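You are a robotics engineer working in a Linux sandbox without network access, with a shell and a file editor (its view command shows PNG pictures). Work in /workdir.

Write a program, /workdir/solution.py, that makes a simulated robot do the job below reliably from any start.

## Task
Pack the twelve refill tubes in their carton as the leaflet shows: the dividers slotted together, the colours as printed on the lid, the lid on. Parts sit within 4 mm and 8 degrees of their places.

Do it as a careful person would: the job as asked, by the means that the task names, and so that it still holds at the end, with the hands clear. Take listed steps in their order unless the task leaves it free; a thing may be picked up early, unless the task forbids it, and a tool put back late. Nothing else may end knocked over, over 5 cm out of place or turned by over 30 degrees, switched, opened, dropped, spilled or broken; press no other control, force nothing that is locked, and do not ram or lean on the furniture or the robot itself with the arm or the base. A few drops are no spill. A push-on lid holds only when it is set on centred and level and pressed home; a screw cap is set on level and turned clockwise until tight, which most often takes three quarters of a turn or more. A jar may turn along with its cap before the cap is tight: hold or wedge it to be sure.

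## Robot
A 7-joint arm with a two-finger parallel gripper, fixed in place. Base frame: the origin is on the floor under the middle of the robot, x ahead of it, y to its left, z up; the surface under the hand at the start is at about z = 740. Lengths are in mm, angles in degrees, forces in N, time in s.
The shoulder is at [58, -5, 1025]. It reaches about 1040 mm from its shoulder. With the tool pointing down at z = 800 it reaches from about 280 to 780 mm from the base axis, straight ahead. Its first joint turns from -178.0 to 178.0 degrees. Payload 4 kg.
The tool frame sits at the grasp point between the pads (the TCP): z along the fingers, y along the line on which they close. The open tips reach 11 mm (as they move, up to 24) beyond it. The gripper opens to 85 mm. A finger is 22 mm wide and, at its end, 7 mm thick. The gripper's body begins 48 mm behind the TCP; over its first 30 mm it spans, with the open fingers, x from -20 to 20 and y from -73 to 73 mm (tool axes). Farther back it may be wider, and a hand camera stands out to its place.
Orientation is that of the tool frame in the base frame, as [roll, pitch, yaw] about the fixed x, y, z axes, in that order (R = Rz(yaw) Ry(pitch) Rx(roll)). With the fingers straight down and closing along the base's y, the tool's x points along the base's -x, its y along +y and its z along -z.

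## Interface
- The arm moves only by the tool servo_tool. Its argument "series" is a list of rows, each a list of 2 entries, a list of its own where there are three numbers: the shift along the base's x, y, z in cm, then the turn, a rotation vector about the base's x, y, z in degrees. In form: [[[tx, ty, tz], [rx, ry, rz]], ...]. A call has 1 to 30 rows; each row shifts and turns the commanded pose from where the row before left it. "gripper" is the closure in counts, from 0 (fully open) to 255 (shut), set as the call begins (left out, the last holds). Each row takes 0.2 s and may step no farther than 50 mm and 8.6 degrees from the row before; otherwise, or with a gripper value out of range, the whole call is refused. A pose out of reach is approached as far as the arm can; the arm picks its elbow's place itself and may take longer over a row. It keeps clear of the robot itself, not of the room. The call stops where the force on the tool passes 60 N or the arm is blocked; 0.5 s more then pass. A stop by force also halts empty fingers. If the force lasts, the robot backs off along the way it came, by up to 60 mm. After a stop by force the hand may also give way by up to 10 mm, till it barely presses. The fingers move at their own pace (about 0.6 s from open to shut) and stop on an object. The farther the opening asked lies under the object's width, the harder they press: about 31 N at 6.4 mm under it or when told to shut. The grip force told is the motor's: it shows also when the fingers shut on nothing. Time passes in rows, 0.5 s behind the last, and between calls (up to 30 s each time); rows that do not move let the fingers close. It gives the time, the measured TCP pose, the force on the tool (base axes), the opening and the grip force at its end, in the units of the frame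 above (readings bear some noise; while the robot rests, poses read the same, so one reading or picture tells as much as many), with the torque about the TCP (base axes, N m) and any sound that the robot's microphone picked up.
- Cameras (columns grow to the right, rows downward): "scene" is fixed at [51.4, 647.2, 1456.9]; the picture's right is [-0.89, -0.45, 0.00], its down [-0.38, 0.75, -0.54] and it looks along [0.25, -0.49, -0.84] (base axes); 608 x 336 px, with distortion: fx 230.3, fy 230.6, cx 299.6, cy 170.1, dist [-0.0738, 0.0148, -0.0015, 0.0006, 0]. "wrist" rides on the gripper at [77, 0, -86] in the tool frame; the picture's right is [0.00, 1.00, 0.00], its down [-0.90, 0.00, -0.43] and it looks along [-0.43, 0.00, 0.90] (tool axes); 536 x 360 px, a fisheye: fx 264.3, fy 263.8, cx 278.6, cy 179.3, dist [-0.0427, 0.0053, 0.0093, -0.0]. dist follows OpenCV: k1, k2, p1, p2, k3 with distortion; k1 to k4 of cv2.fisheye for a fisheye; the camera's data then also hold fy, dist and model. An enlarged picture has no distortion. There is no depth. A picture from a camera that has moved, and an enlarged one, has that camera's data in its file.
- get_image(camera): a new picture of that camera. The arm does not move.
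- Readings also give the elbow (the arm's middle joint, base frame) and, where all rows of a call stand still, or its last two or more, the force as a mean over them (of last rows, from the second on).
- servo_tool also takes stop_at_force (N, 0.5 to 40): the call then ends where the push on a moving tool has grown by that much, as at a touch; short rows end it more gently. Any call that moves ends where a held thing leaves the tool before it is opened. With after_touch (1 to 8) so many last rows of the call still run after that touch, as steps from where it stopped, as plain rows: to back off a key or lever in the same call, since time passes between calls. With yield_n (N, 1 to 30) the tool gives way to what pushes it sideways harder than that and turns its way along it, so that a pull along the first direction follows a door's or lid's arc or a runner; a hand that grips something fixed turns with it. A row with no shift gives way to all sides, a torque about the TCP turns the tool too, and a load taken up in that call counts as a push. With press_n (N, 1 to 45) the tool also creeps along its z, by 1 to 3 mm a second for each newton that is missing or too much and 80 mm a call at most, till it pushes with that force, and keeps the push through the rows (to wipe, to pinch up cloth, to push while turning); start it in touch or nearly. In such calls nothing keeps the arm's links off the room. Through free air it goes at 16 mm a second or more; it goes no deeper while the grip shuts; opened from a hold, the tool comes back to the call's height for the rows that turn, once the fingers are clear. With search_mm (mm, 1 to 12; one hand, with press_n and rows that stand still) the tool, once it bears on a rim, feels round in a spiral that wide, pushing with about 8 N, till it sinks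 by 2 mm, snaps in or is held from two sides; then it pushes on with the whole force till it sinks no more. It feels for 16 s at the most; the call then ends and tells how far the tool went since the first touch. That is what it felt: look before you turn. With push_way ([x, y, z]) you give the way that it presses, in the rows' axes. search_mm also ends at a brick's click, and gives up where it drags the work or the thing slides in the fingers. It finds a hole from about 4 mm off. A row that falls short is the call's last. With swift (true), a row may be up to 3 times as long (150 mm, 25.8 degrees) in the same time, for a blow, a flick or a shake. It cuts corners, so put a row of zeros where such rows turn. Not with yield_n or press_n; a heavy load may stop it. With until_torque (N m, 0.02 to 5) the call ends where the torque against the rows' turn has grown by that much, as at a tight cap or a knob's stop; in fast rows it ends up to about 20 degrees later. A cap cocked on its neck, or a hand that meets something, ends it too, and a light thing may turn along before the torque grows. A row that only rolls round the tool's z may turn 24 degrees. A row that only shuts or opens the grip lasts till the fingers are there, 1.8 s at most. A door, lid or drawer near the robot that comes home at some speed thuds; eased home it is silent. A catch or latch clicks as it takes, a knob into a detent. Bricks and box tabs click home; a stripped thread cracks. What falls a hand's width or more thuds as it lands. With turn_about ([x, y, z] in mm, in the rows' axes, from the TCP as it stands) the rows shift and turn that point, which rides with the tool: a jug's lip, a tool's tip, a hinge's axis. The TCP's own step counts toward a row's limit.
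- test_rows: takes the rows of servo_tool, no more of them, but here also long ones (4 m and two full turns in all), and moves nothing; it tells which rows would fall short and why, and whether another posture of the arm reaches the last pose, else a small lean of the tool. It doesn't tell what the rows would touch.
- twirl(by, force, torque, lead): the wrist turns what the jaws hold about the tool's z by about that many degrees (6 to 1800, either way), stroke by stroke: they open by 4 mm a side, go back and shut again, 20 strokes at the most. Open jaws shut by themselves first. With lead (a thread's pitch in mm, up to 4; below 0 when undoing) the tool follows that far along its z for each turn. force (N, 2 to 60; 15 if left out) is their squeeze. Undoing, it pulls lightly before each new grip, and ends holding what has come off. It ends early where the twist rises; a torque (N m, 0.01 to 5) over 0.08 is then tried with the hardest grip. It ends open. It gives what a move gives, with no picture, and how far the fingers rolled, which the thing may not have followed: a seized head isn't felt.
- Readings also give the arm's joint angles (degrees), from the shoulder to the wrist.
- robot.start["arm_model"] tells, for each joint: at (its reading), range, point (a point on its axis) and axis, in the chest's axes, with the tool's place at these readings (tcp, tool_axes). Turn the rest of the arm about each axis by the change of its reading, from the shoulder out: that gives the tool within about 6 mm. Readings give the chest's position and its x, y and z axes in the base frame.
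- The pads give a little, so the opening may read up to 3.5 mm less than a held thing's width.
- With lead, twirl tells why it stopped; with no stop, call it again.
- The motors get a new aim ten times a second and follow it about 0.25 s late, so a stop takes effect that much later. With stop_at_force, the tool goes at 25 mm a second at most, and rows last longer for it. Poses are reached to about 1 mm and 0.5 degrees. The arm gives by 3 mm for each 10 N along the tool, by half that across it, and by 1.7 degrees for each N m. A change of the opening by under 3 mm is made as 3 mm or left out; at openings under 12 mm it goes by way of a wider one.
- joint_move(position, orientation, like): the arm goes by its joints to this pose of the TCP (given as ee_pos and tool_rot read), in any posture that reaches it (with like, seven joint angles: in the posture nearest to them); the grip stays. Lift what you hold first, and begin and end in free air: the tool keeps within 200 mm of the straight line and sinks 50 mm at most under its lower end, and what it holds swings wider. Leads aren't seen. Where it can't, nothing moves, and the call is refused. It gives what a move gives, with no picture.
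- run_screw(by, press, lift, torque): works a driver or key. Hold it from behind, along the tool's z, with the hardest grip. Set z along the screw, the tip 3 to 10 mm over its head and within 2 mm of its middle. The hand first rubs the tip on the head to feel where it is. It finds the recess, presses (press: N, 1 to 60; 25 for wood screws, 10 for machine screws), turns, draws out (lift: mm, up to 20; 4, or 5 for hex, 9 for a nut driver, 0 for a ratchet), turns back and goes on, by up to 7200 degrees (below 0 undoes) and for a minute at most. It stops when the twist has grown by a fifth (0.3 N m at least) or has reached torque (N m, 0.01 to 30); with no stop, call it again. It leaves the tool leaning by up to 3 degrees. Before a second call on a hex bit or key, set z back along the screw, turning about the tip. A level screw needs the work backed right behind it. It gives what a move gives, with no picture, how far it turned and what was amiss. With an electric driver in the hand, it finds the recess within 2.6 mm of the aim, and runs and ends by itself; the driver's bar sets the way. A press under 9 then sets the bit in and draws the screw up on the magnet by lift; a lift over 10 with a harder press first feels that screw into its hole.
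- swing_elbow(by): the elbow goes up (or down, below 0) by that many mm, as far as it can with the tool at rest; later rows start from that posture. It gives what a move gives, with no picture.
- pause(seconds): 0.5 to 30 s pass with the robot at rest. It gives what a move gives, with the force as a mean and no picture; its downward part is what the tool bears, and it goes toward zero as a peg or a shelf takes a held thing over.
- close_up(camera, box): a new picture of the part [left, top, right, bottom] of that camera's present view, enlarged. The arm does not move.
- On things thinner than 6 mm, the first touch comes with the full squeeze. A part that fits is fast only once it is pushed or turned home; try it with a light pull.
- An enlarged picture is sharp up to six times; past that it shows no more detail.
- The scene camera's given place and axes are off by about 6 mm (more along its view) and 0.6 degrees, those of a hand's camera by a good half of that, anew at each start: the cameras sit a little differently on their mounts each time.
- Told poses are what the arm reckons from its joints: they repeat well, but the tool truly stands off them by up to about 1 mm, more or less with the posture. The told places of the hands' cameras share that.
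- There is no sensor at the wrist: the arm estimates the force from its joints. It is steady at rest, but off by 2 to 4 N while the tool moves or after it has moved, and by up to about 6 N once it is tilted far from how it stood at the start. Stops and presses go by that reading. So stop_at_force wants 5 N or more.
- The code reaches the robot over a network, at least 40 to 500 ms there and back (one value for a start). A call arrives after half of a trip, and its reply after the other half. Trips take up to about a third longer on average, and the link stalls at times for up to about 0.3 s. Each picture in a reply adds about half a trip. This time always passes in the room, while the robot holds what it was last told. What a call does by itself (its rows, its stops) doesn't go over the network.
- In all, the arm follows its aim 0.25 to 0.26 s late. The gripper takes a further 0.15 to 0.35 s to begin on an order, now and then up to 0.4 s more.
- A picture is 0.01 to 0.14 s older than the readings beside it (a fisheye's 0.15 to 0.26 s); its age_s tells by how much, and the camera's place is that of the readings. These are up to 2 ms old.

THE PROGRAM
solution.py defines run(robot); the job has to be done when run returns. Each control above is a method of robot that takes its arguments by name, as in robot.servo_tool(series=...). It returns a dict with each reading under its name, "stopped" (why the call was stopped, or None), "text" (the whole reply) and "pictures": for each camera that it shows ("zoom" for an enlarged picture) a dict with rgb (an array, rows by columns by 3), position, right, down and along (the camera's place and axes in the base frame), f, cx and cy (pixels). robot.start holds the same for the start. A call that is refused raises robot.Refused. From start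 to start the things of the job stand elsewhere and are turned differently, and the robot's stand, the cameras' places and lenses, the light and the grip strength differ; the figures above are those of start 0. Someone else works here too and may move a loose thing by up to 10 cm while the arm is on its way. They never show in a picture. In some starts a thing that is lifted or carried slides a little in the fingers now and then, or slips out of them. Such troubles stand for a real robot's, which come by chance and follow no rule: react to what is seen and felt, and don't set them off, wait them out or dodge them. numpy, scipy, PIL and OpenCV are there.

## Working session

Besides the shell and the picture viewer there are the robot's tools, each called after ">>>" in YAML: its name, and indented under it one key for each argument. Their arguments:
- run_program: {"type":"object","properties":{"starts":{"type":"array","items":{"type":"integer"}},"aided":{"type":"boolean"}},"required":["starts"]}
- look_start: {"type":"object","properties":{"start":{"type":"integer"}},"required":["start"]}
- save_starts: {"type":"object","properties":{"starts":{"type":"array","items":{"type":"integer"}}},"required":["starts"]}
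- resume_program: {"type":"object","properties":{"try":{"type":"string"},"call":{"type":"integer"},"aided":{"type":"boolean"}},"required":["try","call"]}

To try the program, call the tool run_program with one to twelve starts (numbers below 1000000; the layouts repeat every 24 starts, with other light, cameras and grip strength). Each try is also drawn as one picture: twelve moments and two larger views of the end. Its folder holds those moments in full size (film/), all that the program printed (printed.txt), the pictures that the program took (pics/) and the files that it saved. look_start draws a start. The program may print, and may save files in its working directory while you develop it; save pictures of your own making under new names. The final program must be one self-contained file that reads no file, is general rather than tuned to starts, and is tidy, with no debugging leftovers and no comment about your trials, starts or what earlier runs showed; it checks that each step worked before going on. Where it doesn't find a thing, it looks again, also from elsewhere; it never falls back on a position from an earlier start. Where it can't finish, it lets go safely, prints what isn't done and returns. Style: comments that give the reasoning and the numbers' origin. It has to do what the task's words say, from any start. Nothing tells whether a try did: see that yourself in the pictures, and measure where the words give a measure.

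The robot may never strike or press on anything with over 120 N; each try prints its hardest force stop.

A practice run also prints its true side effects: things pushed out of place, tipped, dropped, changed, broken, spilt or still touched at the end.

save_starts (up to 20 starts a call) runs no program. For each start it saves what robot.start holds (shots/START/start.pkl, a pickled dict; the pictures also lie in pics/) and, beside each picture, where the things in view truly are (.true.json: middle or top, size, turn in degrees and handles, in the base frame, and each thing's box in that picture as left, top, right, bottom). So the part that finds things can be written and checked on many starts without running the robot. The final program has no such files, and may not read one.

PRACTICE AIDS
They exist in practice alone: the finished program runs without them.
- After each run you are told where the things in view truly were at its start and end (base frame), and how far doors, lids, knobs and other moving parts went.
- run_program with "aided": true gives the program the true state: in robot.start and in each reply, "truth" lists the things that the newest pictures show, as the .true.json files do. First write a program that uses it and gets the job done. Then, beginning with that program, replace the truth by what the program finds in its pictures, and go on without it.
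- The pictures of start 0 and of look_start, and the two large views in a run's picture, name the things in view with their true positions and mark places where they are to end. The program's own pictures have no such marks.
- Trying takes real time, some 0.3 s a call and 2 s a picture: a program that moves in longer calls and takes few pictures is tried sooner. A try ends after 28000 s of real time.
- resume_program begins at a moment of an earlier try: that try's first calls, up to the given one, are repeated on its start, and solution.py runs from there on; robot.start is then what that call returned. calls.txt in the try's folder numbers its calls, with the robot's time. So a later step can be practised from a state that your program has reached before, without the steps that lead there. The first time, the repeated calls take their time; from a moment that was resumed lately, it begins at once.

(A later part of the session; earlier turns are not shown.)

View /workdir/tmp/m0.png

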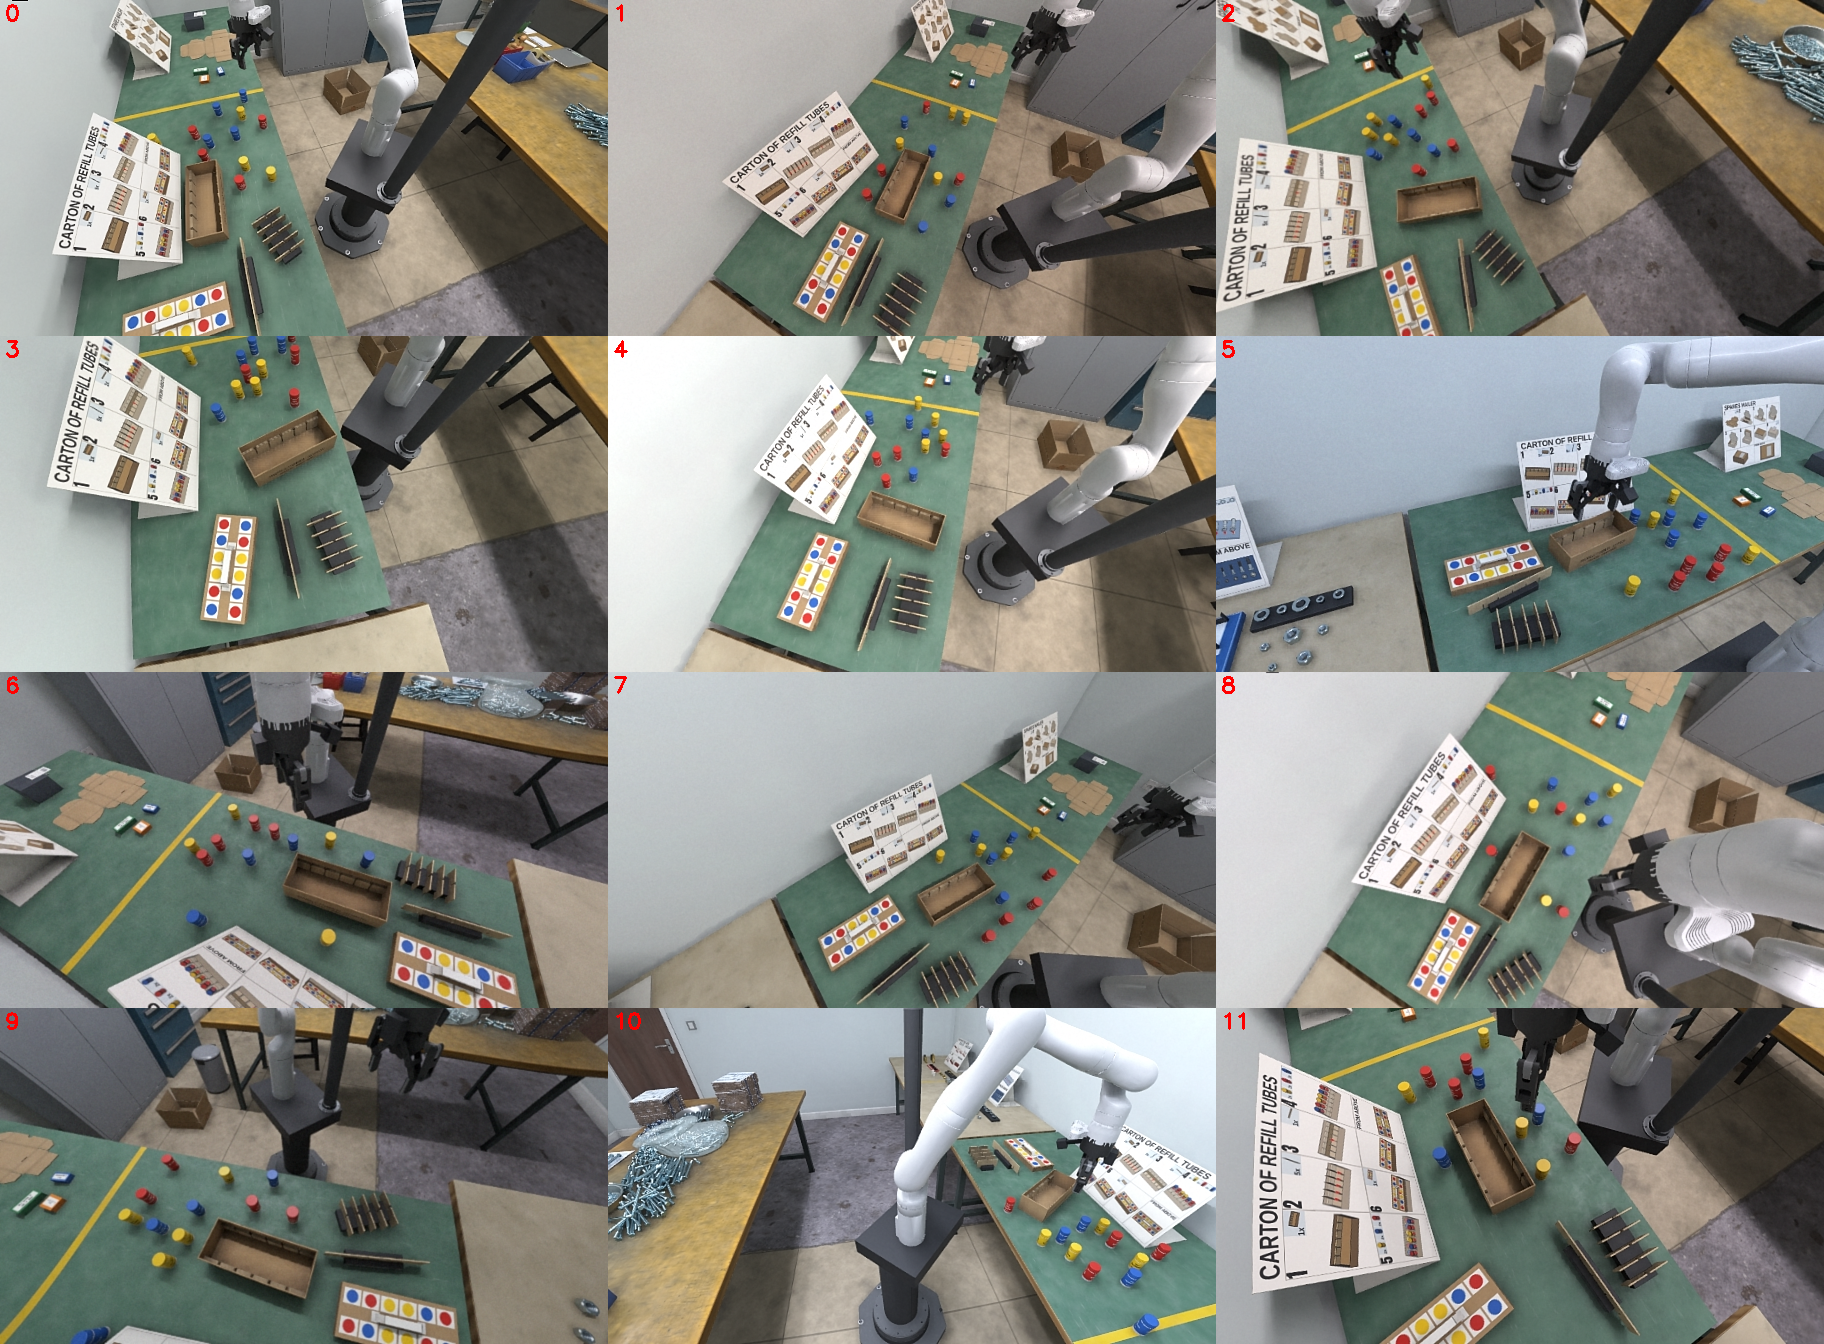

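View /workdir/tmp/m1.png

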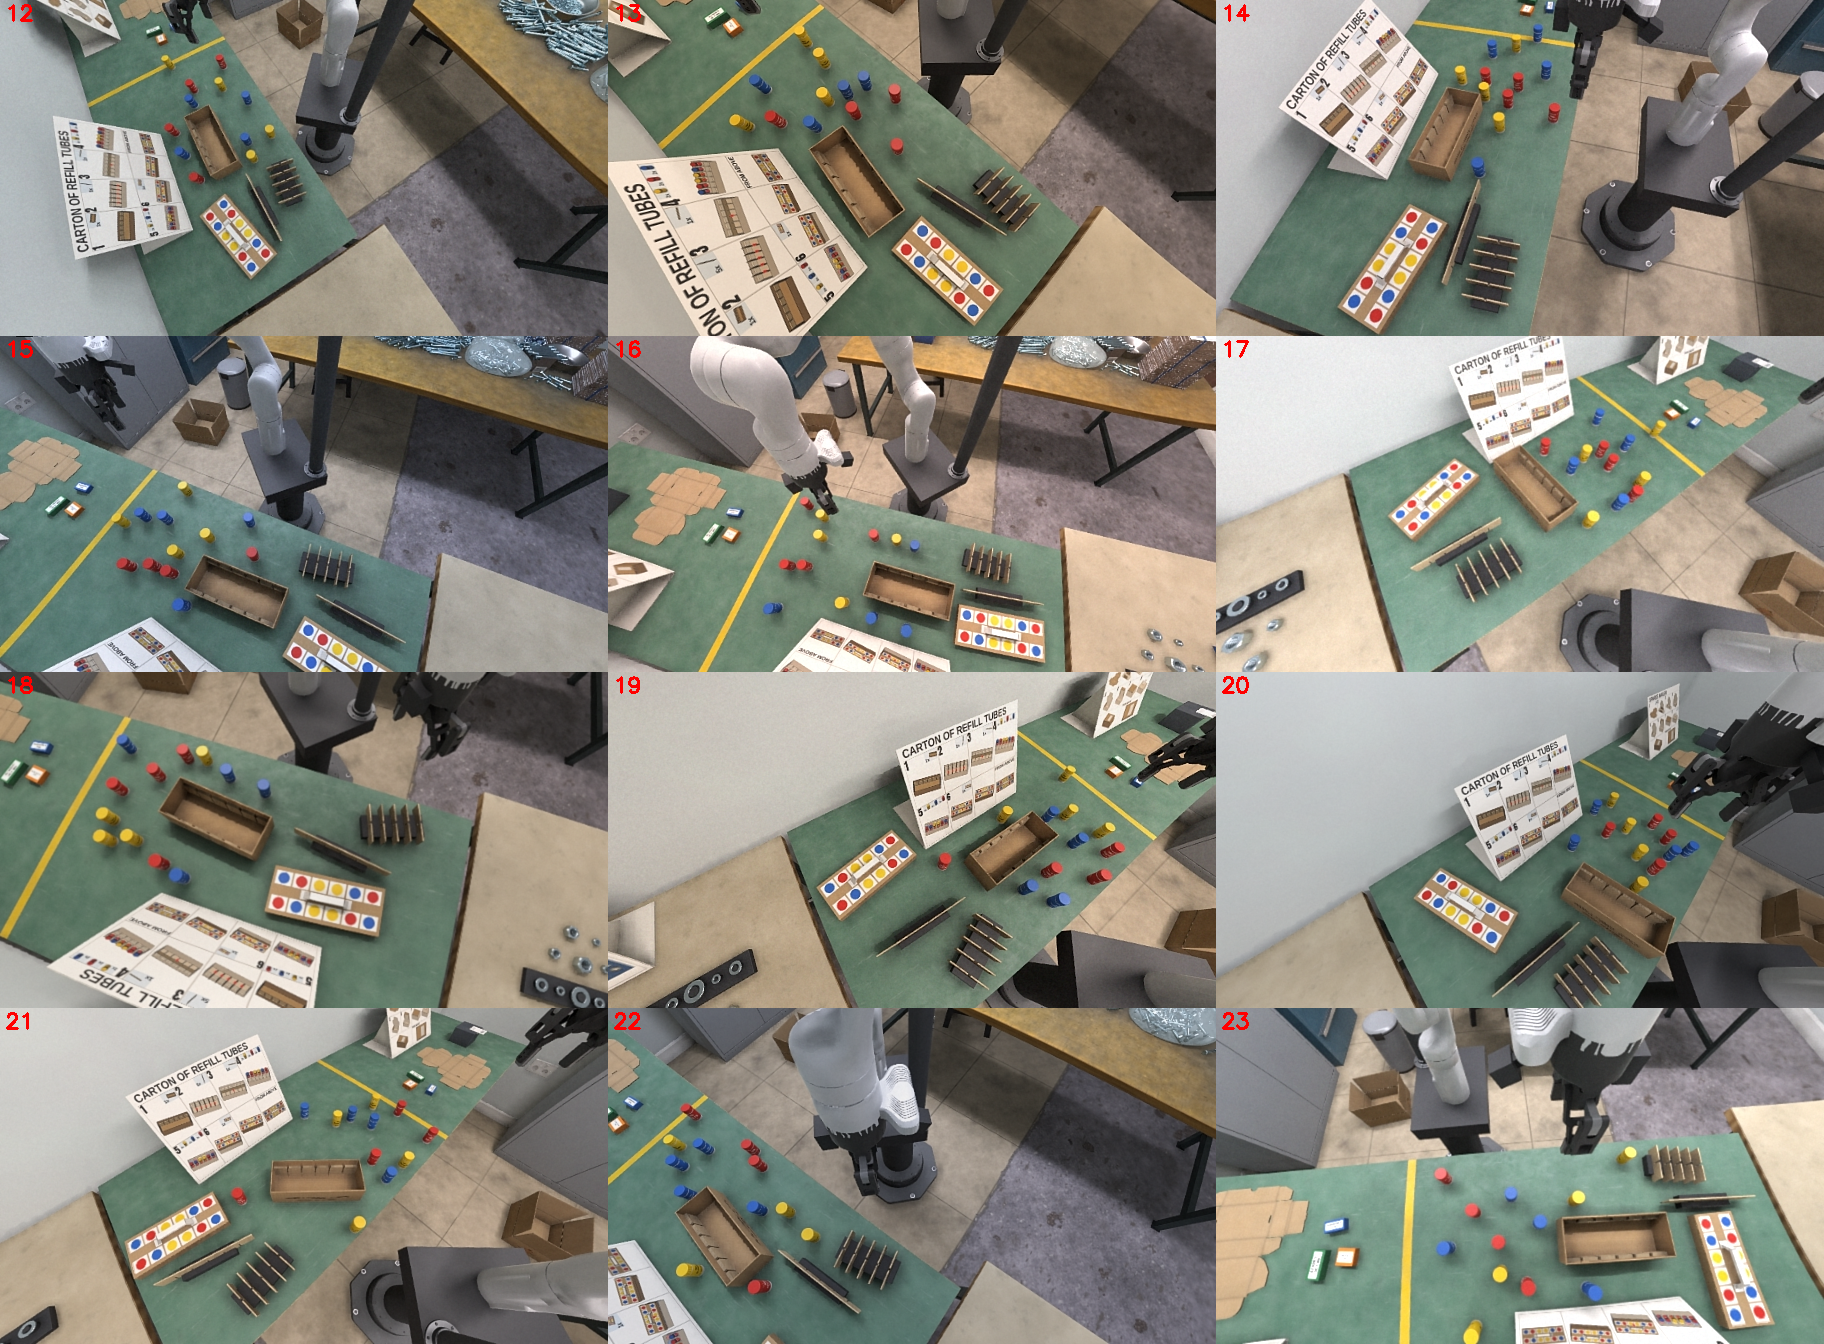

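```bash
cd /workdir; cat > solution.py <<'E'
import numpy as np, cv2
def sv(n,r,c='zoom'):
    cv2.imwrite(n+'.png', r['pictures'][c]['rgb'][:,:,::-1])
    print(n,{k:(v if k!='rgb' else v.shape) for k,v in r['pictures'][c].items()}); print(r['text'])
def run(robot):
    print([a for a in dir(robot) if not a.startswith('_')])
    B={'leaf':[280,25,430,180],'l1':[285,70,355,130],'l2':[345,50,420,110],'l3':[300,120,365,170],'l4':[355,95,420,150],'lid':[200,150,320,255],'long':[260,215,365,295],'short':[335,235,410,325],'cart':[350,135,460,225]}
    for k,b in B.items():
        sv('z_'+k, robot.close_up(camera='scene',box=b))
    print(robot.start.get('truth'))
E
```

```text
(no output)
```

>>> run_program:
  starts: [19]
  aided: true

```text
start 19: the program ran to its end; ended at 2 s after 9 calls; force stops 0; side effects: none; picture: runs/004_start19/film.png
truly, at the start (base frame, mm): tube carton middle [354.0, 400.0, 775.0], turned -43.0 degrees; short divider middle [6.0, 496.0, 770.0], turned 68.0 degrees; short divider middle [36.0, 484.0, 770.0], turned 68.0 degrees; short divider middle [65.0, 472.0, 770.0], turned 68.0 degrees; short divider middle [95.0, 460.0, 770.0], turned 68.0 degrees; short divider middle [125.0, 448.0, 770.0], turned 68.0 degrees; long divider middle [88.0, 616.0, 770.0], turned -45.0 degrees; red refill tube middle [313.0, 281.0, 770.0], turned -36.0 degrees; blue refill tube middle [518.0, 265.0, 770.0], turned 82.0 degrees; yellow refill tube middle [544.0, 197.0, 770.0], turned 156.0 degrees; yellow refill tube middle [496.0, 86.0, 770.0], turned -178.0 degrees; red refill tube middle [322.0, 137.0, 770.0], turned -159.0 degrees; blue refill tube middle [246.0, 353.0, 770.0], turned 79.0 degrees; blue refill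 tube middle [434.0, 183.0, 770.0], turned -150.0 degrees; red refill tube middle [426.0, 73.0, 770.0], turned -32.0 degrees; yellow refill tube middle [737.0, 173.0, 770.0], turned -40.0 degrees
truly, at the end (base frame, mm): tube carton middle [354.0, 400.0, 775.0], turned -43.0 degrees; short divider middle [6.0, 496.0, 770.0], turned 68.0 degrees; short divider middle [36.0, 484.0, 770.0], turned 68.0 degrees; short divider middle [65.0, 472.0, 770.0], turned 68.0 degrees; short divider middle [95.0, 460.0, 770.0], turned 68.0 degrees; short divider middle [125.0, 448.0, 770.0], turned 68.0 degrees; long divider middle [88.0, 616.0, 770.0], turned -45.0 degrees; red refill tube middle [313.0, 281.0, 770.0], turned -36.0 degrees; blue refill tube middle [518.0, 265.0, 770.0], turned 82.0 degrees; yellow refill tube middle [544.0, 197.0, 770.0], turned 156.0 degrees; yellow refill tube middle [496.0, 86.0, 770.0], turned -178.0 degrees; red refill tube middle [322.0, 137.0, 770.0], turned -159.0 degrees; blue refill tube middle [246.0, 353.0, 770.0], turned 79.0 degrees; blue refill tube middle [434.0, 183.0, 770.0], turned -150.0 degrees; red refill tube middle [426.0, 73.0, 770.0], turned -32.0 degrees; yellow refill tube middle [737.0, 173.0, 770.0], turned -40.0 degrees
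.8706, -0.1965, -0.4511]), 'along': array([ 0.4401,  0.0993, -0.8925]), 'f': 703.0, 'cx': -82.7, 'cy': 128.5, 'age_s': 0.096, 'rgb': (333, 608, 3)}
3.53 times; it has an f, cx and cy of its own
[{'name': 'tube carton', 'centre': [354.0, 400.0, 775.0], 'size': [267.0, 107.0, 70.0], 'yaw': -43.0, 'tilt': 0, 'foot_top_z': [740.0, 810.0]}, {'name': 'short divider', 'centre': [6.0, 496.0, 770.0], 'size': [100.0, 3.0, 40.0], 'yaw': 68.0, 'tilt': 0, 'foot_top_z': [750.0, 790.0]}, {'name': 'short divider', 'centre': [36.0, 484.0, 770.0], 'size': [100.0, 3.0, 40.0], 'yaw': 68.0, 'tilt': 0, 'foot_top_z': [750.0, 790.0]}, {'name': 'short divider', 'centre': [65.0, 472.0, 770.0], 'size': [100.0, 3.0, 40.0], 'yaw': 68.0, 'tilt': 0, 'foot_top_z': [750.0, 790.0]}, {'name': 'short divider', 'centre': [95.0, 460.0, 770.0], 'size': [100.0, 3.0, 40.0], 'yaw': 68.0, 'tilt': 0, 'foot_top_z': [750.0, 790.0]}, {'name': 'short divider', 'centre': [125.0, 448.0, 770.0], 'size': [100.0, 3.0, 40.0], 'yaw': 68.0, 'tilt': 0, 'foot_top_z': [750.0, 790.0]}, {'name': 'long divider', 'centre': [88.0, 616.0, 770.0], 'size': [259.0, 3.0, 40.0], 'yaw': -45.0, 'tilt': 0, 'foot_top_z': [750.0, 790.0]}, {'name': 'red refill tube', 'centre': [313.0, 281.0, 770.0], 'size': [32.0, 32.0, 60.0], 'yaw': -36.0, 'tilt': 0, 'foot_top_z': [740.0, 800.0]}, {'name': 'blue refill tube', 'centre': [518.0, 265.0, 770.0], 'size': [32.0, 32.0, 60.0], 'yaw': 82.0, 'tilt': 0, 'foot_top_z': [740.0, 800.0]}, {'name': 'yellow refill tube', 'centre': [544.0, 197.0, 770.0], 'size': [32.0, 32.0, 60.0], 'yaw': 156.0, 'tilt': 0, 'foot_top_z': [740.0, 800.0]}, {'name': 'yellow refill tube', 'centre': [496.0, 86.0, 770.0], 'size': [32.0, 32.0, 60.0], 'yaw': -178.0, 'tilt': 0, 'foot_top_z': [740.0, 800.0]}, {'name': 'red refill tube', 'centre':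 [322.0, 137.0, 770.0], 'size': [32.0, 32.0, 60.0], 'yaw': -159.0, 'tilt': 0, 'foot_top_z': [740.0, 800.0]}, {'name': 'blue refill tube', 'centre': [246.0, 353.0, 770.0], 'size': [32.0, 32.0, 60.0], 'yaw': 79.0, 'tilt': 0, 'foot_top_z': [740.0, 800.0]}, {'name': 'blue refill tube', 'centre': [434.0, 183.0, 770.0], 'size': [32.0, 32.0, 60.0], 'yaw': -150.0, 'tilt': 0, 'foot_top_z': [740.0, 800.0]}, {'name': 'red refill tube', 'centre': [426.0, 73.0, 770.0], 'size': [32.0, 32.0, 60.0], 'yaw': -32.0, 'tilt': 0, 'foot_top_z': [740.0, 800.0]}, {'name': 'yellow refill tube', 'centre': [737.0, 173.0, 770.0], 'size': [32.0, 32.0, 60.0], 'yaw': -40.0, 'tilt': 0, 'foot_top_z': [740.0, 800.0]}]
```

```bash
cd /workdir/runs/004_start19; ls -R . | head -80; head -c 1800 printed.txt; cat calls.txt; python3 -c "
import cv2,numpy as np
n=['l1','l2','l3','l4','lid','long','short','cart']
ims=[cv2.imread(f'z_{k}.png') for k in n]
out=np.zeros((1240,2000,3),np.uint8)
print([i.shape for i in ims])
for j,i in enumerate(ims):
    y,x=(j//3)*410,(j%3)*620
    i=i[:410,:620]
    out[y:y+i.shape[0],x:x+i.shape[1]]=i
cv2.imwrite('../../tmp/a.png',out[:,:1860])
"
```

```text
.:
calls.txt
film
film.png
pics
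printed.txt
solution.py
z_cart.png
z_l1.png
z_l2.png
z_l3.png
z_l4.png
z_leaf.png
z_lid.png
z_long.png
z_short.png

./film:
00_0s.png
01_0s.png
02_0s.png
03_0s.png
04_0s.png
05_0s.png
06_2s.png
07_2s.png
08_2s.png
09_2s.png
10_2s.png
11_2s.png

./pics:
000_scene.json
000_scene.png
000_wrist.json
000_wrist.png
001_zoom.json
001_zoom.png
002_zoom.json
002_zoom.png
003_zoom.json
003_zoom.png
004_zoom.json
004_zoom.png
005_zoom.json
005_zoom.png
006_zoom.json
006_zoom.png
007_zoom.json
007_zoom.png
008_zoom.json
008_zoom.png
009_zoom.json
009_zoom.png
['Refused', 'start']
z_leaf {'position': array([  52.6,  650.5, 1296.5]), 'right': array([ 0.2202, -0.9755,  0.    ]), 'down': array([-0.8706, -0.1965, -0.4511]), 'along': array([ 0.4401,  0.0993, -0.8925]), 'f': 404.7, 'cx': 184.1, 'cy': 311.7, 'age_s': 0.079, 'rgb': (333, 608, 3)}
2.03 times; it has an f, cx and cy of its own
z_l1 {'position': array([  52.6,  650.5, 1296.5]), 'right': array([ 0.2202, -0.9755,  0.    ]), 'down': array([-0.8706, -0.1965, -0.4511]), 'along': array([ 0.4401,  0.0993, -0.8925]), 'f': 1072.7, 'cx': 191.8, 'cy': 548.6, 'age_s': 0.069, 'rgb': (333, 608, 3)}
5.38 times; it has an f, cx and cy of its own
z_l2 {'position': array([  52.6,  650.5, 1296.5]), 'right': array([ 0.2202, -0.9755,  0.    ]), 'down': array([-0.8706, -0.1965, -0.4511]), 'along': array([ 0.4401,  0.0993, -0.8925]), 'f': 1021.0, 'cx': -136.5, 'cy': 642.6, 'age_s': 0.079, 'rgb': (333, 608, 3)}
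5.12 times; it has an f, cx and cy of its own
z_l3 {'position': array([  52.6,  650.5, 1296.5]), 'right': array([ 0.2202, -0.9755,  0.    ]), 'down': array([-0.8706, -0.1965, -0.4511]), 'along': array([ 0.4401,  0.0993, -0.8925]), 'f': 1316.2, 'cx': 84.4, 'cy': 333.3, 'age_s': 0.069, 'rgb': (333, 608, 3)}
6.60 times; it has an f, cx and cy of its own
z_l4 {'position': array([  52.6,  650.5, 1296.5]), 'right': array([ 0.2202, -0.9755,  0.    ]), 'down': array([-0.8706, -0.1965, -0.4511]), 'along': array([ 0.4401,  0.0993, -0.8925]), 'f': 1158.1, 'cx': -219.5, 'cy': 449.5, 'age_s': 0.059, 'rgb': (333, 608, 3)}
5.81 times; it has an f, cx and cy of its own
z_lid {'position': array([  52.6,  650.5, 1296.5]), 'right': array([ 0.2202, -0.9755,  0.    ]), 'down': array([-0.8706, -0.1965, -0.4511]), 'along': array([ 0.4401,  0.0993, -0.8925]), 'f': 613.5, 'cx': 430.7, 'cy': 62.6, 'age_s': 0.1161 0.1 s close_up
2 0.3 s close_up
3 0.5 s close_up
4 0.7 s close_up
5 0.9 s close_up
6 1.1 s close_up
7 1.2 s close_up
8 1.4 s close_up
9 1.6 s close_up
[(333, 608, 3), (333, 608, 3), (333, 608, 3), (333, 608, 3), (333, 608, 3), (333, 608, 3), (333, 608, 3), (333, 608, 3)]
```

View /workdir/runs/004_start19/film.png

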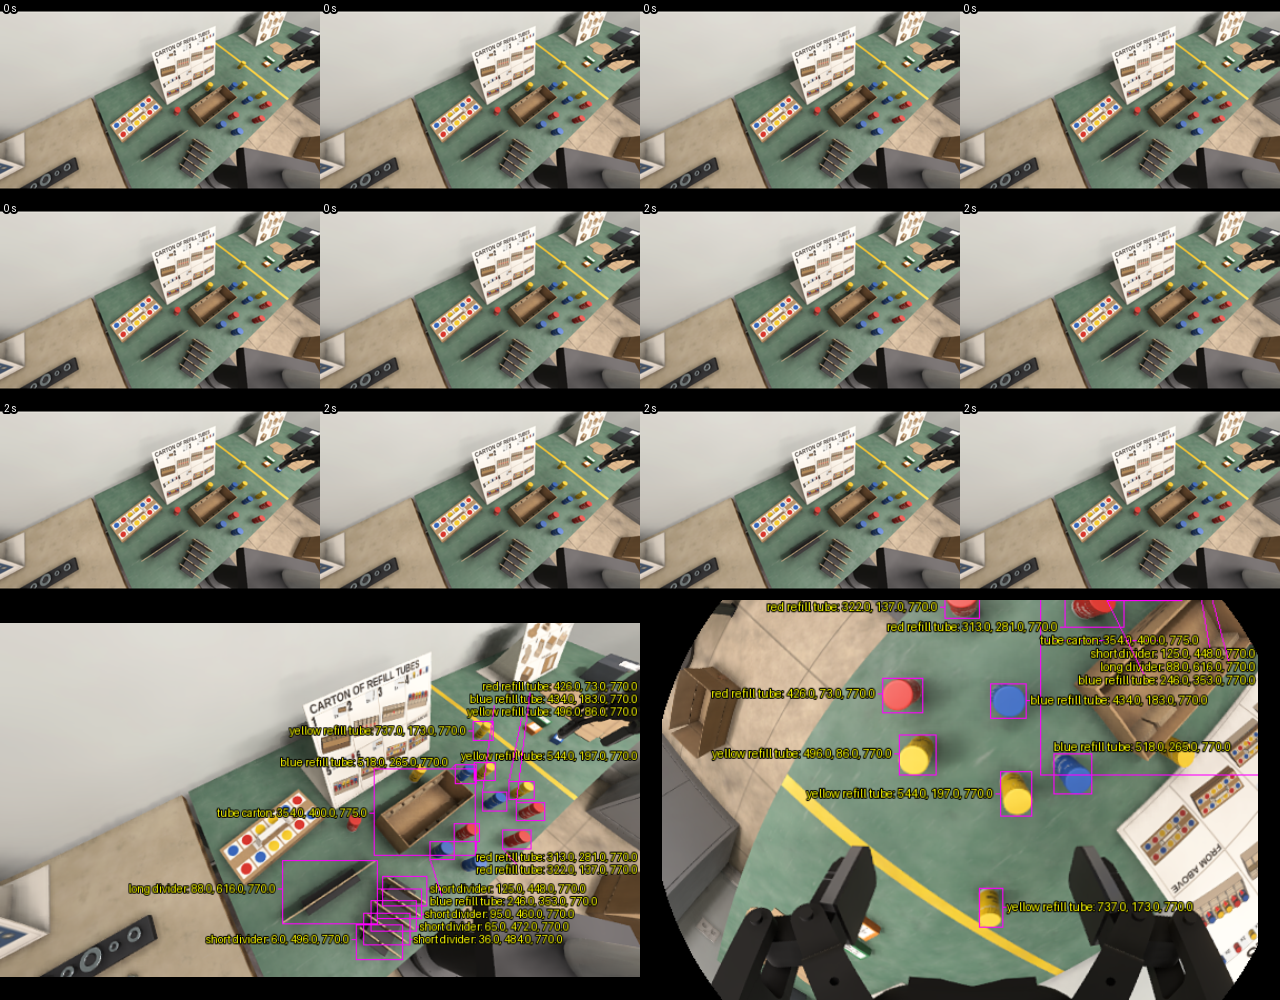

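View /workdir/tmp/a.png

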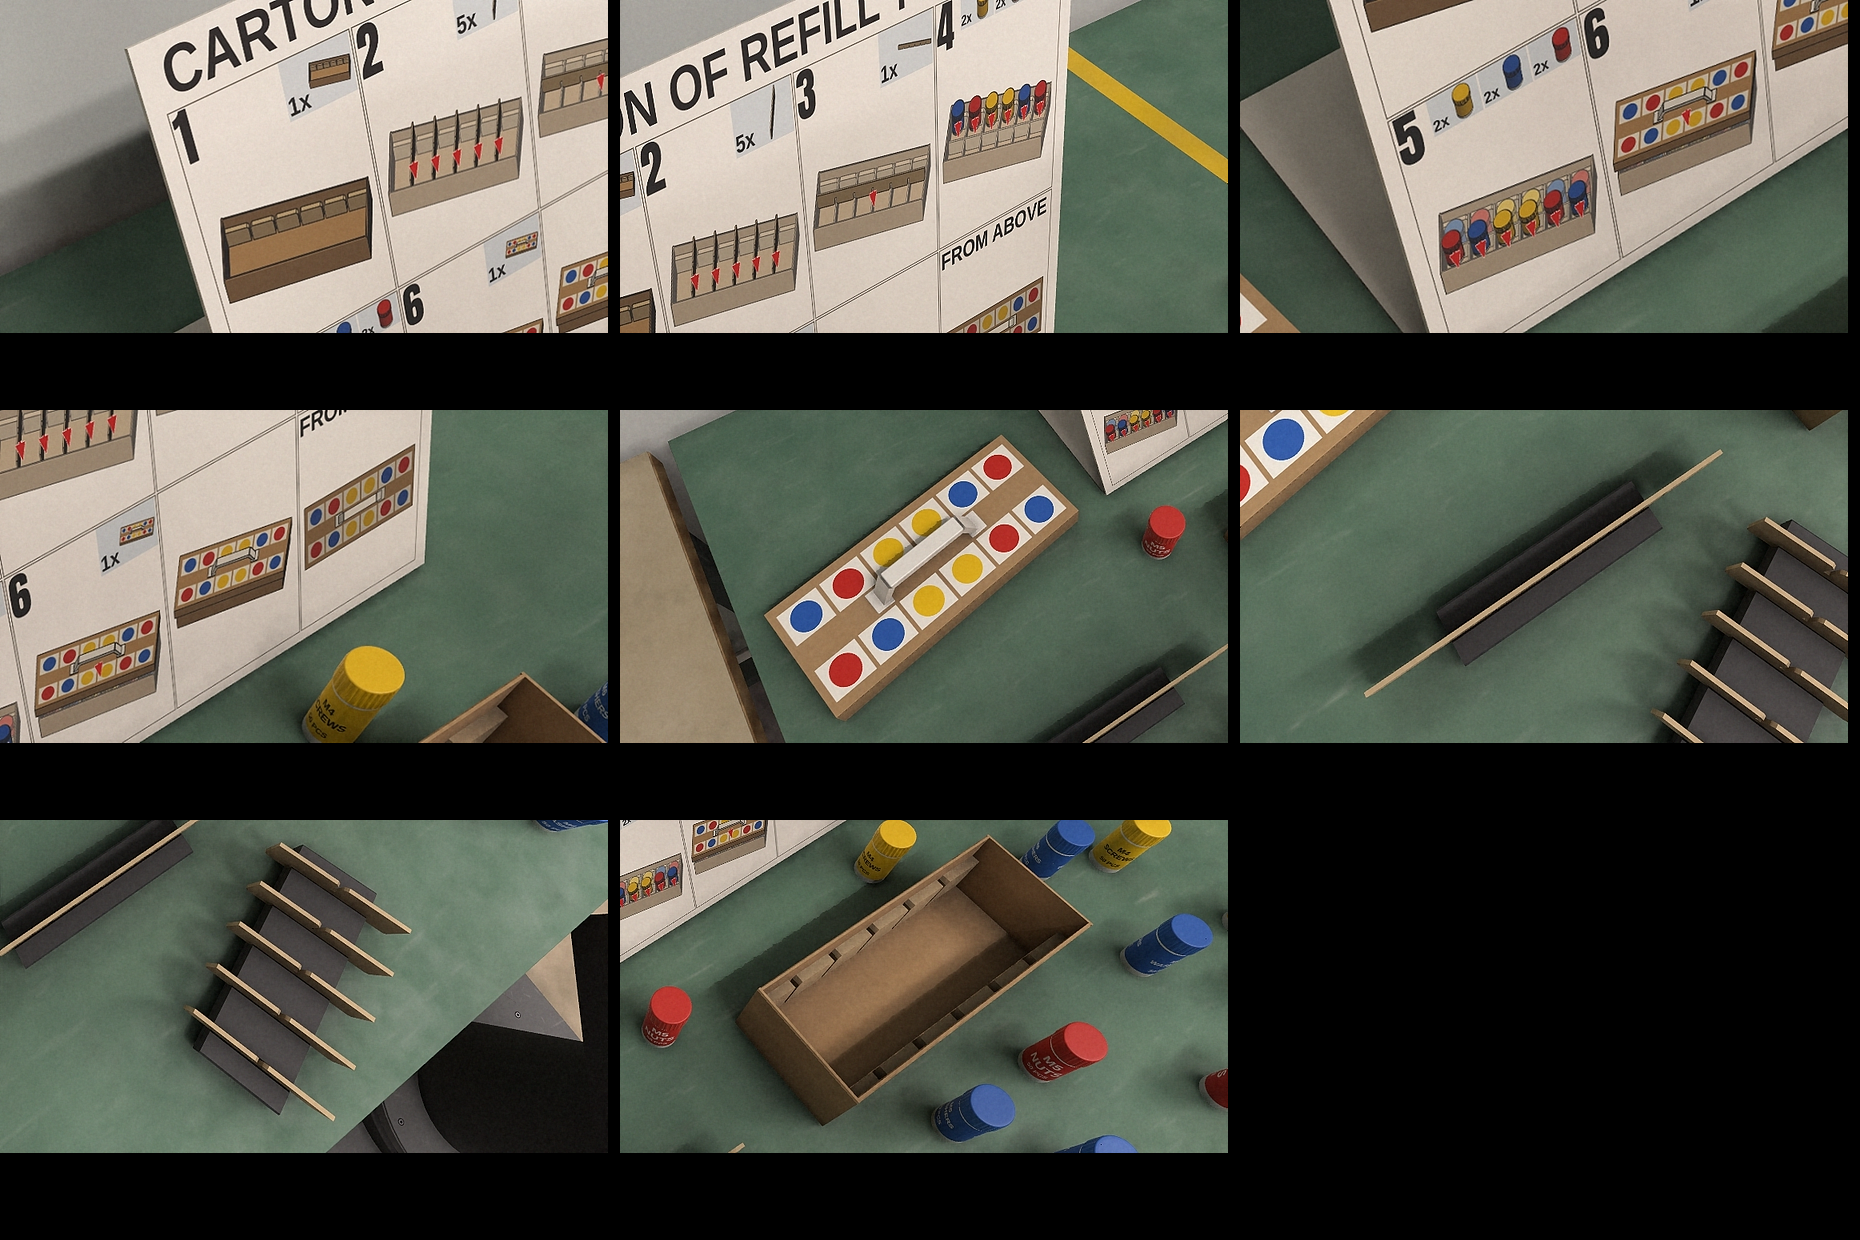

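```bash
cd /workdir; cat > dev/base0.py <<'E'
import numpy as np, cv2, time, pickle
from scipy.spatial.transform import Rotation as Rot
def Rm(rpy): return Rot.from_euler('xyz',rpy,degrees=True).as_matrix()
def down(yaw,tilt=0):
    # yaw: heading of the camera's look; tilt>0 swings the fingers ahead
    return Rot.from_euler('z',yaw,degrees=True).as_matrix()@Rot.from_euler('y',-tilt,degrees=True).as_matrix()@np.diag([-1.,1,-1])
class A:
    def __init__(s,robot):
        s.r=robot; s.last=robot.start; s.p=np.array(robot.start['ee_pos']); s.R=Rm(robot.start['tool_rot']); s.log=[]
    def go(s,p,R=None,step=45,**kw):
        p=np.array(p,float); R=s.R if R is None else R
        rv=np.degrees(Rot.from_matrix(R@s.R.T).as_rotvec()); d=p-s.p
        n=int(max(1,np.ceil(np.linalg.norm(d)/step),np.ceil(np.linalg.norm(rv)/8)))
        rows=[[list(d/n/10),list(rv/n)]]*n
        while rows:
            t=time.time()
            s.last=s.r.servo_tool(series=rows[:30],**kw); rows=rows[30:]
            print('go',np.round(p,1),'->',s.last['ee_pos'],s.last['tool_rot'],s.last['stopped'],s.last['contact_force'],s.last['gripper_width'],s.last['time_s'],'real %.1f'%(time.time()-t),list(s.last.get('pictures',{})))
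        s.p,s.R=p,R
        return s.last
    def pic(s,name,box=None,cam='wrist'):
        t=time.time()
        r=s.r.get_image(camera=cam) if box is None else s.r.close_up(camera=cam,box=box)
        P=list(r['pictures'].values())[0]
        cv2.imwrite(name+'.png',P['rgb'][:,:,::-1])
        s.log.append(dict(name=name,pic=dict(P),ee=s.last['ee_pos'],rot=s.last['tool_rot'],w=s.last['gripper_width'],q=s.last['joint angles']))
        pickle.dump(s.log,open('log.pkl','wb'))
        print('pic',name,list(r.keys()),'real %.1f'%(time.time()-t))
        return P
E
cat dev/base0.py > solution.py; cat >> solution.py <<'E'
def run(robot):
    a=A(robot)
    r=a.go([354,400,950],down(47))
    print(r['text']); print(r.keys())
    a.pic('c0')
    a.go([354,400,860],down(47)); a.pic('c1'); a.pic('c1z',[200,80,360,260])
    a.go([354,400,860],down(137)); a.pic('c2'); a.pic('c2z',[180,60,380,260])
    a.go([65,472,900],down(68)); a.pic('s0')
    a.go([65,472,860],down(158)); a.pic('s1');a.pic('s1z',[180,80,380,260])
    a.go([65,472,900],down(45))
    a.go([88,616,900],down(45)); a.pic('l0');
    a.go([50,578,830],down(45,25)); a.pic('l1'); a.pic('l1z',[130,120,430,280])
    a.go([200,650,930],down(45,10)); a.pic('d0')
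    r=robot.test_rows(series=[[[10,10,-10],[0,0,0]],[[10,10,0],[0,0,0]]]); print(r)
    a.go([200,650,930],down(45,10),gripper=255); a.pic('g255')
    a.go([200,650,930],down(45,10),gripper=200); a.pic('g200')
    a.go([200,650,930],down(45,10),gripper=128); a.pic('g128')
E
```

```text
(no output)
```

>>> run_program:
  starts: [19]

```text
start 19: the program ran to its end; ended at 30 s after 28 calls; force stops 0; side effects: none; picture: runs/005_start19/film.png
truly, at the start (base frame, mm): tube carton middle [354.0, 400.0, 775.0], turned -43.0 degrees; short divider middle [6.0, 496.0, 770.0], turned 68.0 degrees; short divider middle [36.0, 484.0, 770.0], turned 68.0 degrees; short divider middle [65.0, 472.0, 770.0], turned 68.0 degrees; short divider middle [95.0, 460.0, 770.0], turned 68.0 degrees; short divider middle [125.0, 448.0, 770.0], turned 68.0 degrees; long divider middle [88.0, 616.0, 770.0], turned -45.0 degrees; red refill tube middle [313.0, 281.0, 770.0], turned -36.0 degrees; blue refill tube middle [518.0, 265.0, 770.0], turned 82.0 degrees; yellow refill tube middle [544.0, 197.0, 770.0], turned 156.0 degrees; yellow refill tube middle [496.0, 86.0, 770.0], turned -178.0 degrees; red refill tube middle [322.0, 137.0, 770.0], turned -159.0 degrees; blue refill tube middle [246.0, 353.0, 770.0], turned 79.0 degrees; blue refill tube middle [434.0, 183.0, 770.0], turned -150.0 degrees; red refill tube middle [426.0, 73.0, 770.0], turned -32.0 degrees; yellow refill tube middle [737.0, 173.0, 770.0], turned -40.0 degrees
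truly, at the end (base frame, mm): tube carton middle [354.0, 400.0, 775.0], turned -43.0 degrees; short divider middle [6.0, 496.0, 770.0], turned 68.0 degrees; short divider middle [36.0, 484.0, 770.0], turned 68.0 degrees; short divider middle [65.0, 472.0, 770.0], turned 68.0 degrees; short divider middle [95.0, 460.0, 770.0], turned 68.0 degrees; short divider middle [125.0, 448.0, 770.0], turned 68.0 degrees; long divider middle [88.0, 616.0, 770.0], turned -45.0 degrees; red refill tube middle [313.0, 281.0, 770.0], turned -36.0 degrees; blue refill tube middle [518.0, 265.0, 770.0], turned 82.0 degrees; yellow refill tube middle [544.0, 197.0, 770.0], turned 156.0 degrees; yellow refill tube middle [496.0, 86.0, 770.0], turned -178.0 degrees; red refill tube middle [322.0, 137.0, 770.0], turned -159.0 degrees; blue refill tube middle [246.0, 353.0, 770.0], turned 79.0 degrees; blue refill tube middle [434.0, 183.0, 770.0], turned -150.0 degrees; red refill tube middle [426.0, 73.0, 770.0], turned -32.0 degrees; yellow refill tube middle [737.0, 173.0, 770.0], turned -40.0 degrees
3.0] None [-1.8, 0.8, 2.2] 85.2 4.7 real 1.8 []
pic c1 ['stopped', 'text', 'taken', 'pictures'] real 1.6
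pic c1z ['stopped', 'text', '2.73 times; it has an f, cx and cy of its own', 'pictures'] real 1.5
go [354. 400. 860.] -> [355.0, 398.4, 860.1] [179.8, 0.0, -73.0] None [-0.6, -1.0, 0.0] 85.2 8.2 real 4.4 []
pic c2 ['stopped', 'text', 'taken', 'pictures'] real 2.2
pic c2z ['stopped', 'text', '2.32 times; it has an f, cx and cy of its own', 'pictures'] real 1.3
go [ 65. 472. 900.] -> [65.3, 471.2, 900.9] [179.9, -0.2, -142.2] None [-1.3, -0.7, 0.8] 85.2 11.2 real 3.0 []
pic s0 ['stopped', 'text', 'taken', 'pictures'] real 1.9
go [ 65. 472. 860.] -> [65.7, 470.7, 860.6] [179.8, -0.1, -52.3] None [-1.2, -0.8, 0.7] 85.2 14.4 real 3.0 []
pic s1 ['stopped', 'text', 'taken', 'pictures'] real 2.6
pic s1z ['stopped', 'text', '2.39 times; it has an f, cx and cy of its own', 'pictures'] real 1.9
go [ 65. 472. 900.] -> [65.1, 470.7, 900.7] [-179.8, 0.0, -165.2] None [-1.0, -1.1, -0.5] 85.2 19.1 real 4.7 []
go [ 88. 616. 900.] -> [88.8, 615.1, 901.9] [180.0, 0.0, -165.2] None [-1.8, -0.8, 0.3] 85.2 21.3 real 2.5 []
pic l0 ['stopped', 'text', 'taken', 'pictures'] real 2.4
go [ 50. 578. 830.] -> [51.7, 576.7, 831.5] [166.7, 21.3, -167.7] None [-2.0, -1.8, 0.0] 85.2 22.9 real 1.8 []
pic l1 ['stopped', 'text', 'taken', 'pictures'] real 1.8
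pic l1z ['stopped', 'text', '1.46 times; it has an f, cx and cy of its own', 'pictures'] real 1.9
go [200. 650. 930.] -> [200.8, 648.9, 931.8] [174.7, 8.4, -165.5] None [-2.3, -0.5, -0.4] 85.2 25.0 real 1.7 []
pic d0 ['stopped', 'text', 'taken', 'pictures'] real 1.6
{'stopped': None, 'text': 'would fall short: row 1, 2 (row 1: joint 4 at its end (1 is at the shoulder); short by 17.0 mm and 0.0 degrees; no clear posture reaches the last pose from here)', 'would fall short': 'row 1, 2 (row 1: joint 4 at its end (1 is at the shoulder); short by 17.0 mm and 0.0 degrees; no clear posture reaches the last pose from here)', 'pictures': {}}
go [200. 650. 930.] -> [200.6, 648.9, 932.0] [174.6, 8.6, -165.5] None [-2.4, -0.5, -0.3] 0.0 27.1 real 2.3 []
pic g255 ['stopped', 'text', 'taken', 'pictures'] real 1.9
go [200. 650. 930.] -> [200.5, 648.9, 932.0] [174.6, 8.6, -165.5] None [-2.3, -0.5, -0.3] 18.0 28.6 real 1.2 []
pic g200 ['stopped', 'text', 'taken', 'pictures'] real 1.4
go [200. 650. 930.] -> [200.5, 648.9, 932.0] [174.6, 8.6, -165.5] None [-2.4, -0.5, -0.2] 42.8 30.0 real 1.1 []
pic g128 ['stopped', 'text', 'taken', 'pictures'] real 1.4
```

```bash
cd /workdir/runs/005_start19; head -n 24 printed.txt; cat calls.txt | head; python3 -c "
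import cv2,numpy as np
n=['c0','c1','c1z','c2','c2z','s0','s1','s1z','l0','l1','l1z','d0']
ims=[cv2.imread(f'{k}.png') for k in n]
print([i.shape for i in ims])
out=np.zeros((360*4,536*3,3),np.uint8)
for j,i in enumerate(ims):
    y,x=(j//3)*360,(j%3)*536
    i=i[:360,:536]
    out[y:y+i.shape[0],x:x+i.shape[1]]=i
cv2.imwrite('../../tmp/a.png',out)
"
```

```text
go [354. 400. 950.] -> [355.4, 399.1, 951.0] [-179.9, 0.0, -133.0] None [-3.1, -0.9, -0.6] 85.2 2.7 real 2.6 []
time_s: 2.7
ee_pos: [355.4, 399.1, 951.0]
tool_rot: [-179.9, 0.0, -133.0]
contact_force: [-3.1, -0.9, -0.6]
ft_torque: [0.09, -0.5, -0.12]
gripper_width: 85.2
gripper_force: 0.1
joint angles: [23.1, 41.0, -55.0, 83.0, 34.2, 73.7, 146.0]
elbow: [314.0, 98.9, 1346.1]
joints allow a turn about the tool's z of: [360.0, -50.0]
chest position: [0.0, 0.2, 1024.8]
chest axes: [[1.0, 0.0, 0.0], [0.0, 1.0, 0.0], [0.0, 0.0, 1.0]]
dict_keys(['stopped', 'text', 'time_s', 'ee_pos', 'tool_rot', 'contact_force', 'ft_torque', 'gripper_width', 'gripper_force', 'joint angles', 'elbow', "joints allow a turn about the tool's z of", 'chest position', 'chest axes', 'pictures'])
pic c0 ['stopped', 'text', 'taken', 'pictures'] real 1.9
go [354. 400. 860.] -> [354.8, 399.7, 860.3] [-179.9, 0.0, -133.0] None [-1.8, 0.8, 2.2] 85.2 4.7 real 1.8 []
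pic c1 ['stopped', 'text', 'taken', 'pictures'] real 1.6
pic c1z ['stopped', 'text', '2.73 times; it has an f, cx and cy of its own', 'pictures'] real 1.5
go [354. 400. 860.] -> [355.0, 398.4, 860.1] [179.8, 0.0, -73.0] None [-0.6, -1.0, 0.0] 85.2 8.2 real 4.4 []
pic c2 ['stopped', 'text', 'taken', 'pictures'] real 2.2
pic c2z ['stopped', 'text', '2.32 times; it has an f, cx and cy of its own', 'pictures'] real 1.3
go [ 65. 472. 900.] -> [65.3, 471.2, 900.9] [179.9, -0.2, -142.2] None [-1.3, -0.7, 0.8] 85.2 11.2 real 3.0 []
pic s0 ['stopped', 'text', 'taken', 'pictures'] real 1.9
go [ 65. 472. 860.] -> [65.7, 470.7, 860.6] [179.8, -0.1, -52.3] None [-1.2, -0.8, 0.7] 85.2 14.4 real 3.0 []
1 2.7 s servo_tool
2 2.9 s get_image
3 4.7 s servo_tool
4 4.8 s get_image
5 5.0 s close_up
6 8.2 s servo_tool
7 8.3 s get_image
8 8.4 s close_up
9 11.2 s servo_tool
10 11.3 s get_image
[(360, 536, 3), (360, 536, 3), (536, 536, 3), (360, 536, 3), (536, 536, 3), (360, 536, 3), (360, 536, 3), (536, 536, 3), (360, 536, 3), (360, 536, 3), (536, 536, 3), (360, 536, 3)]
```

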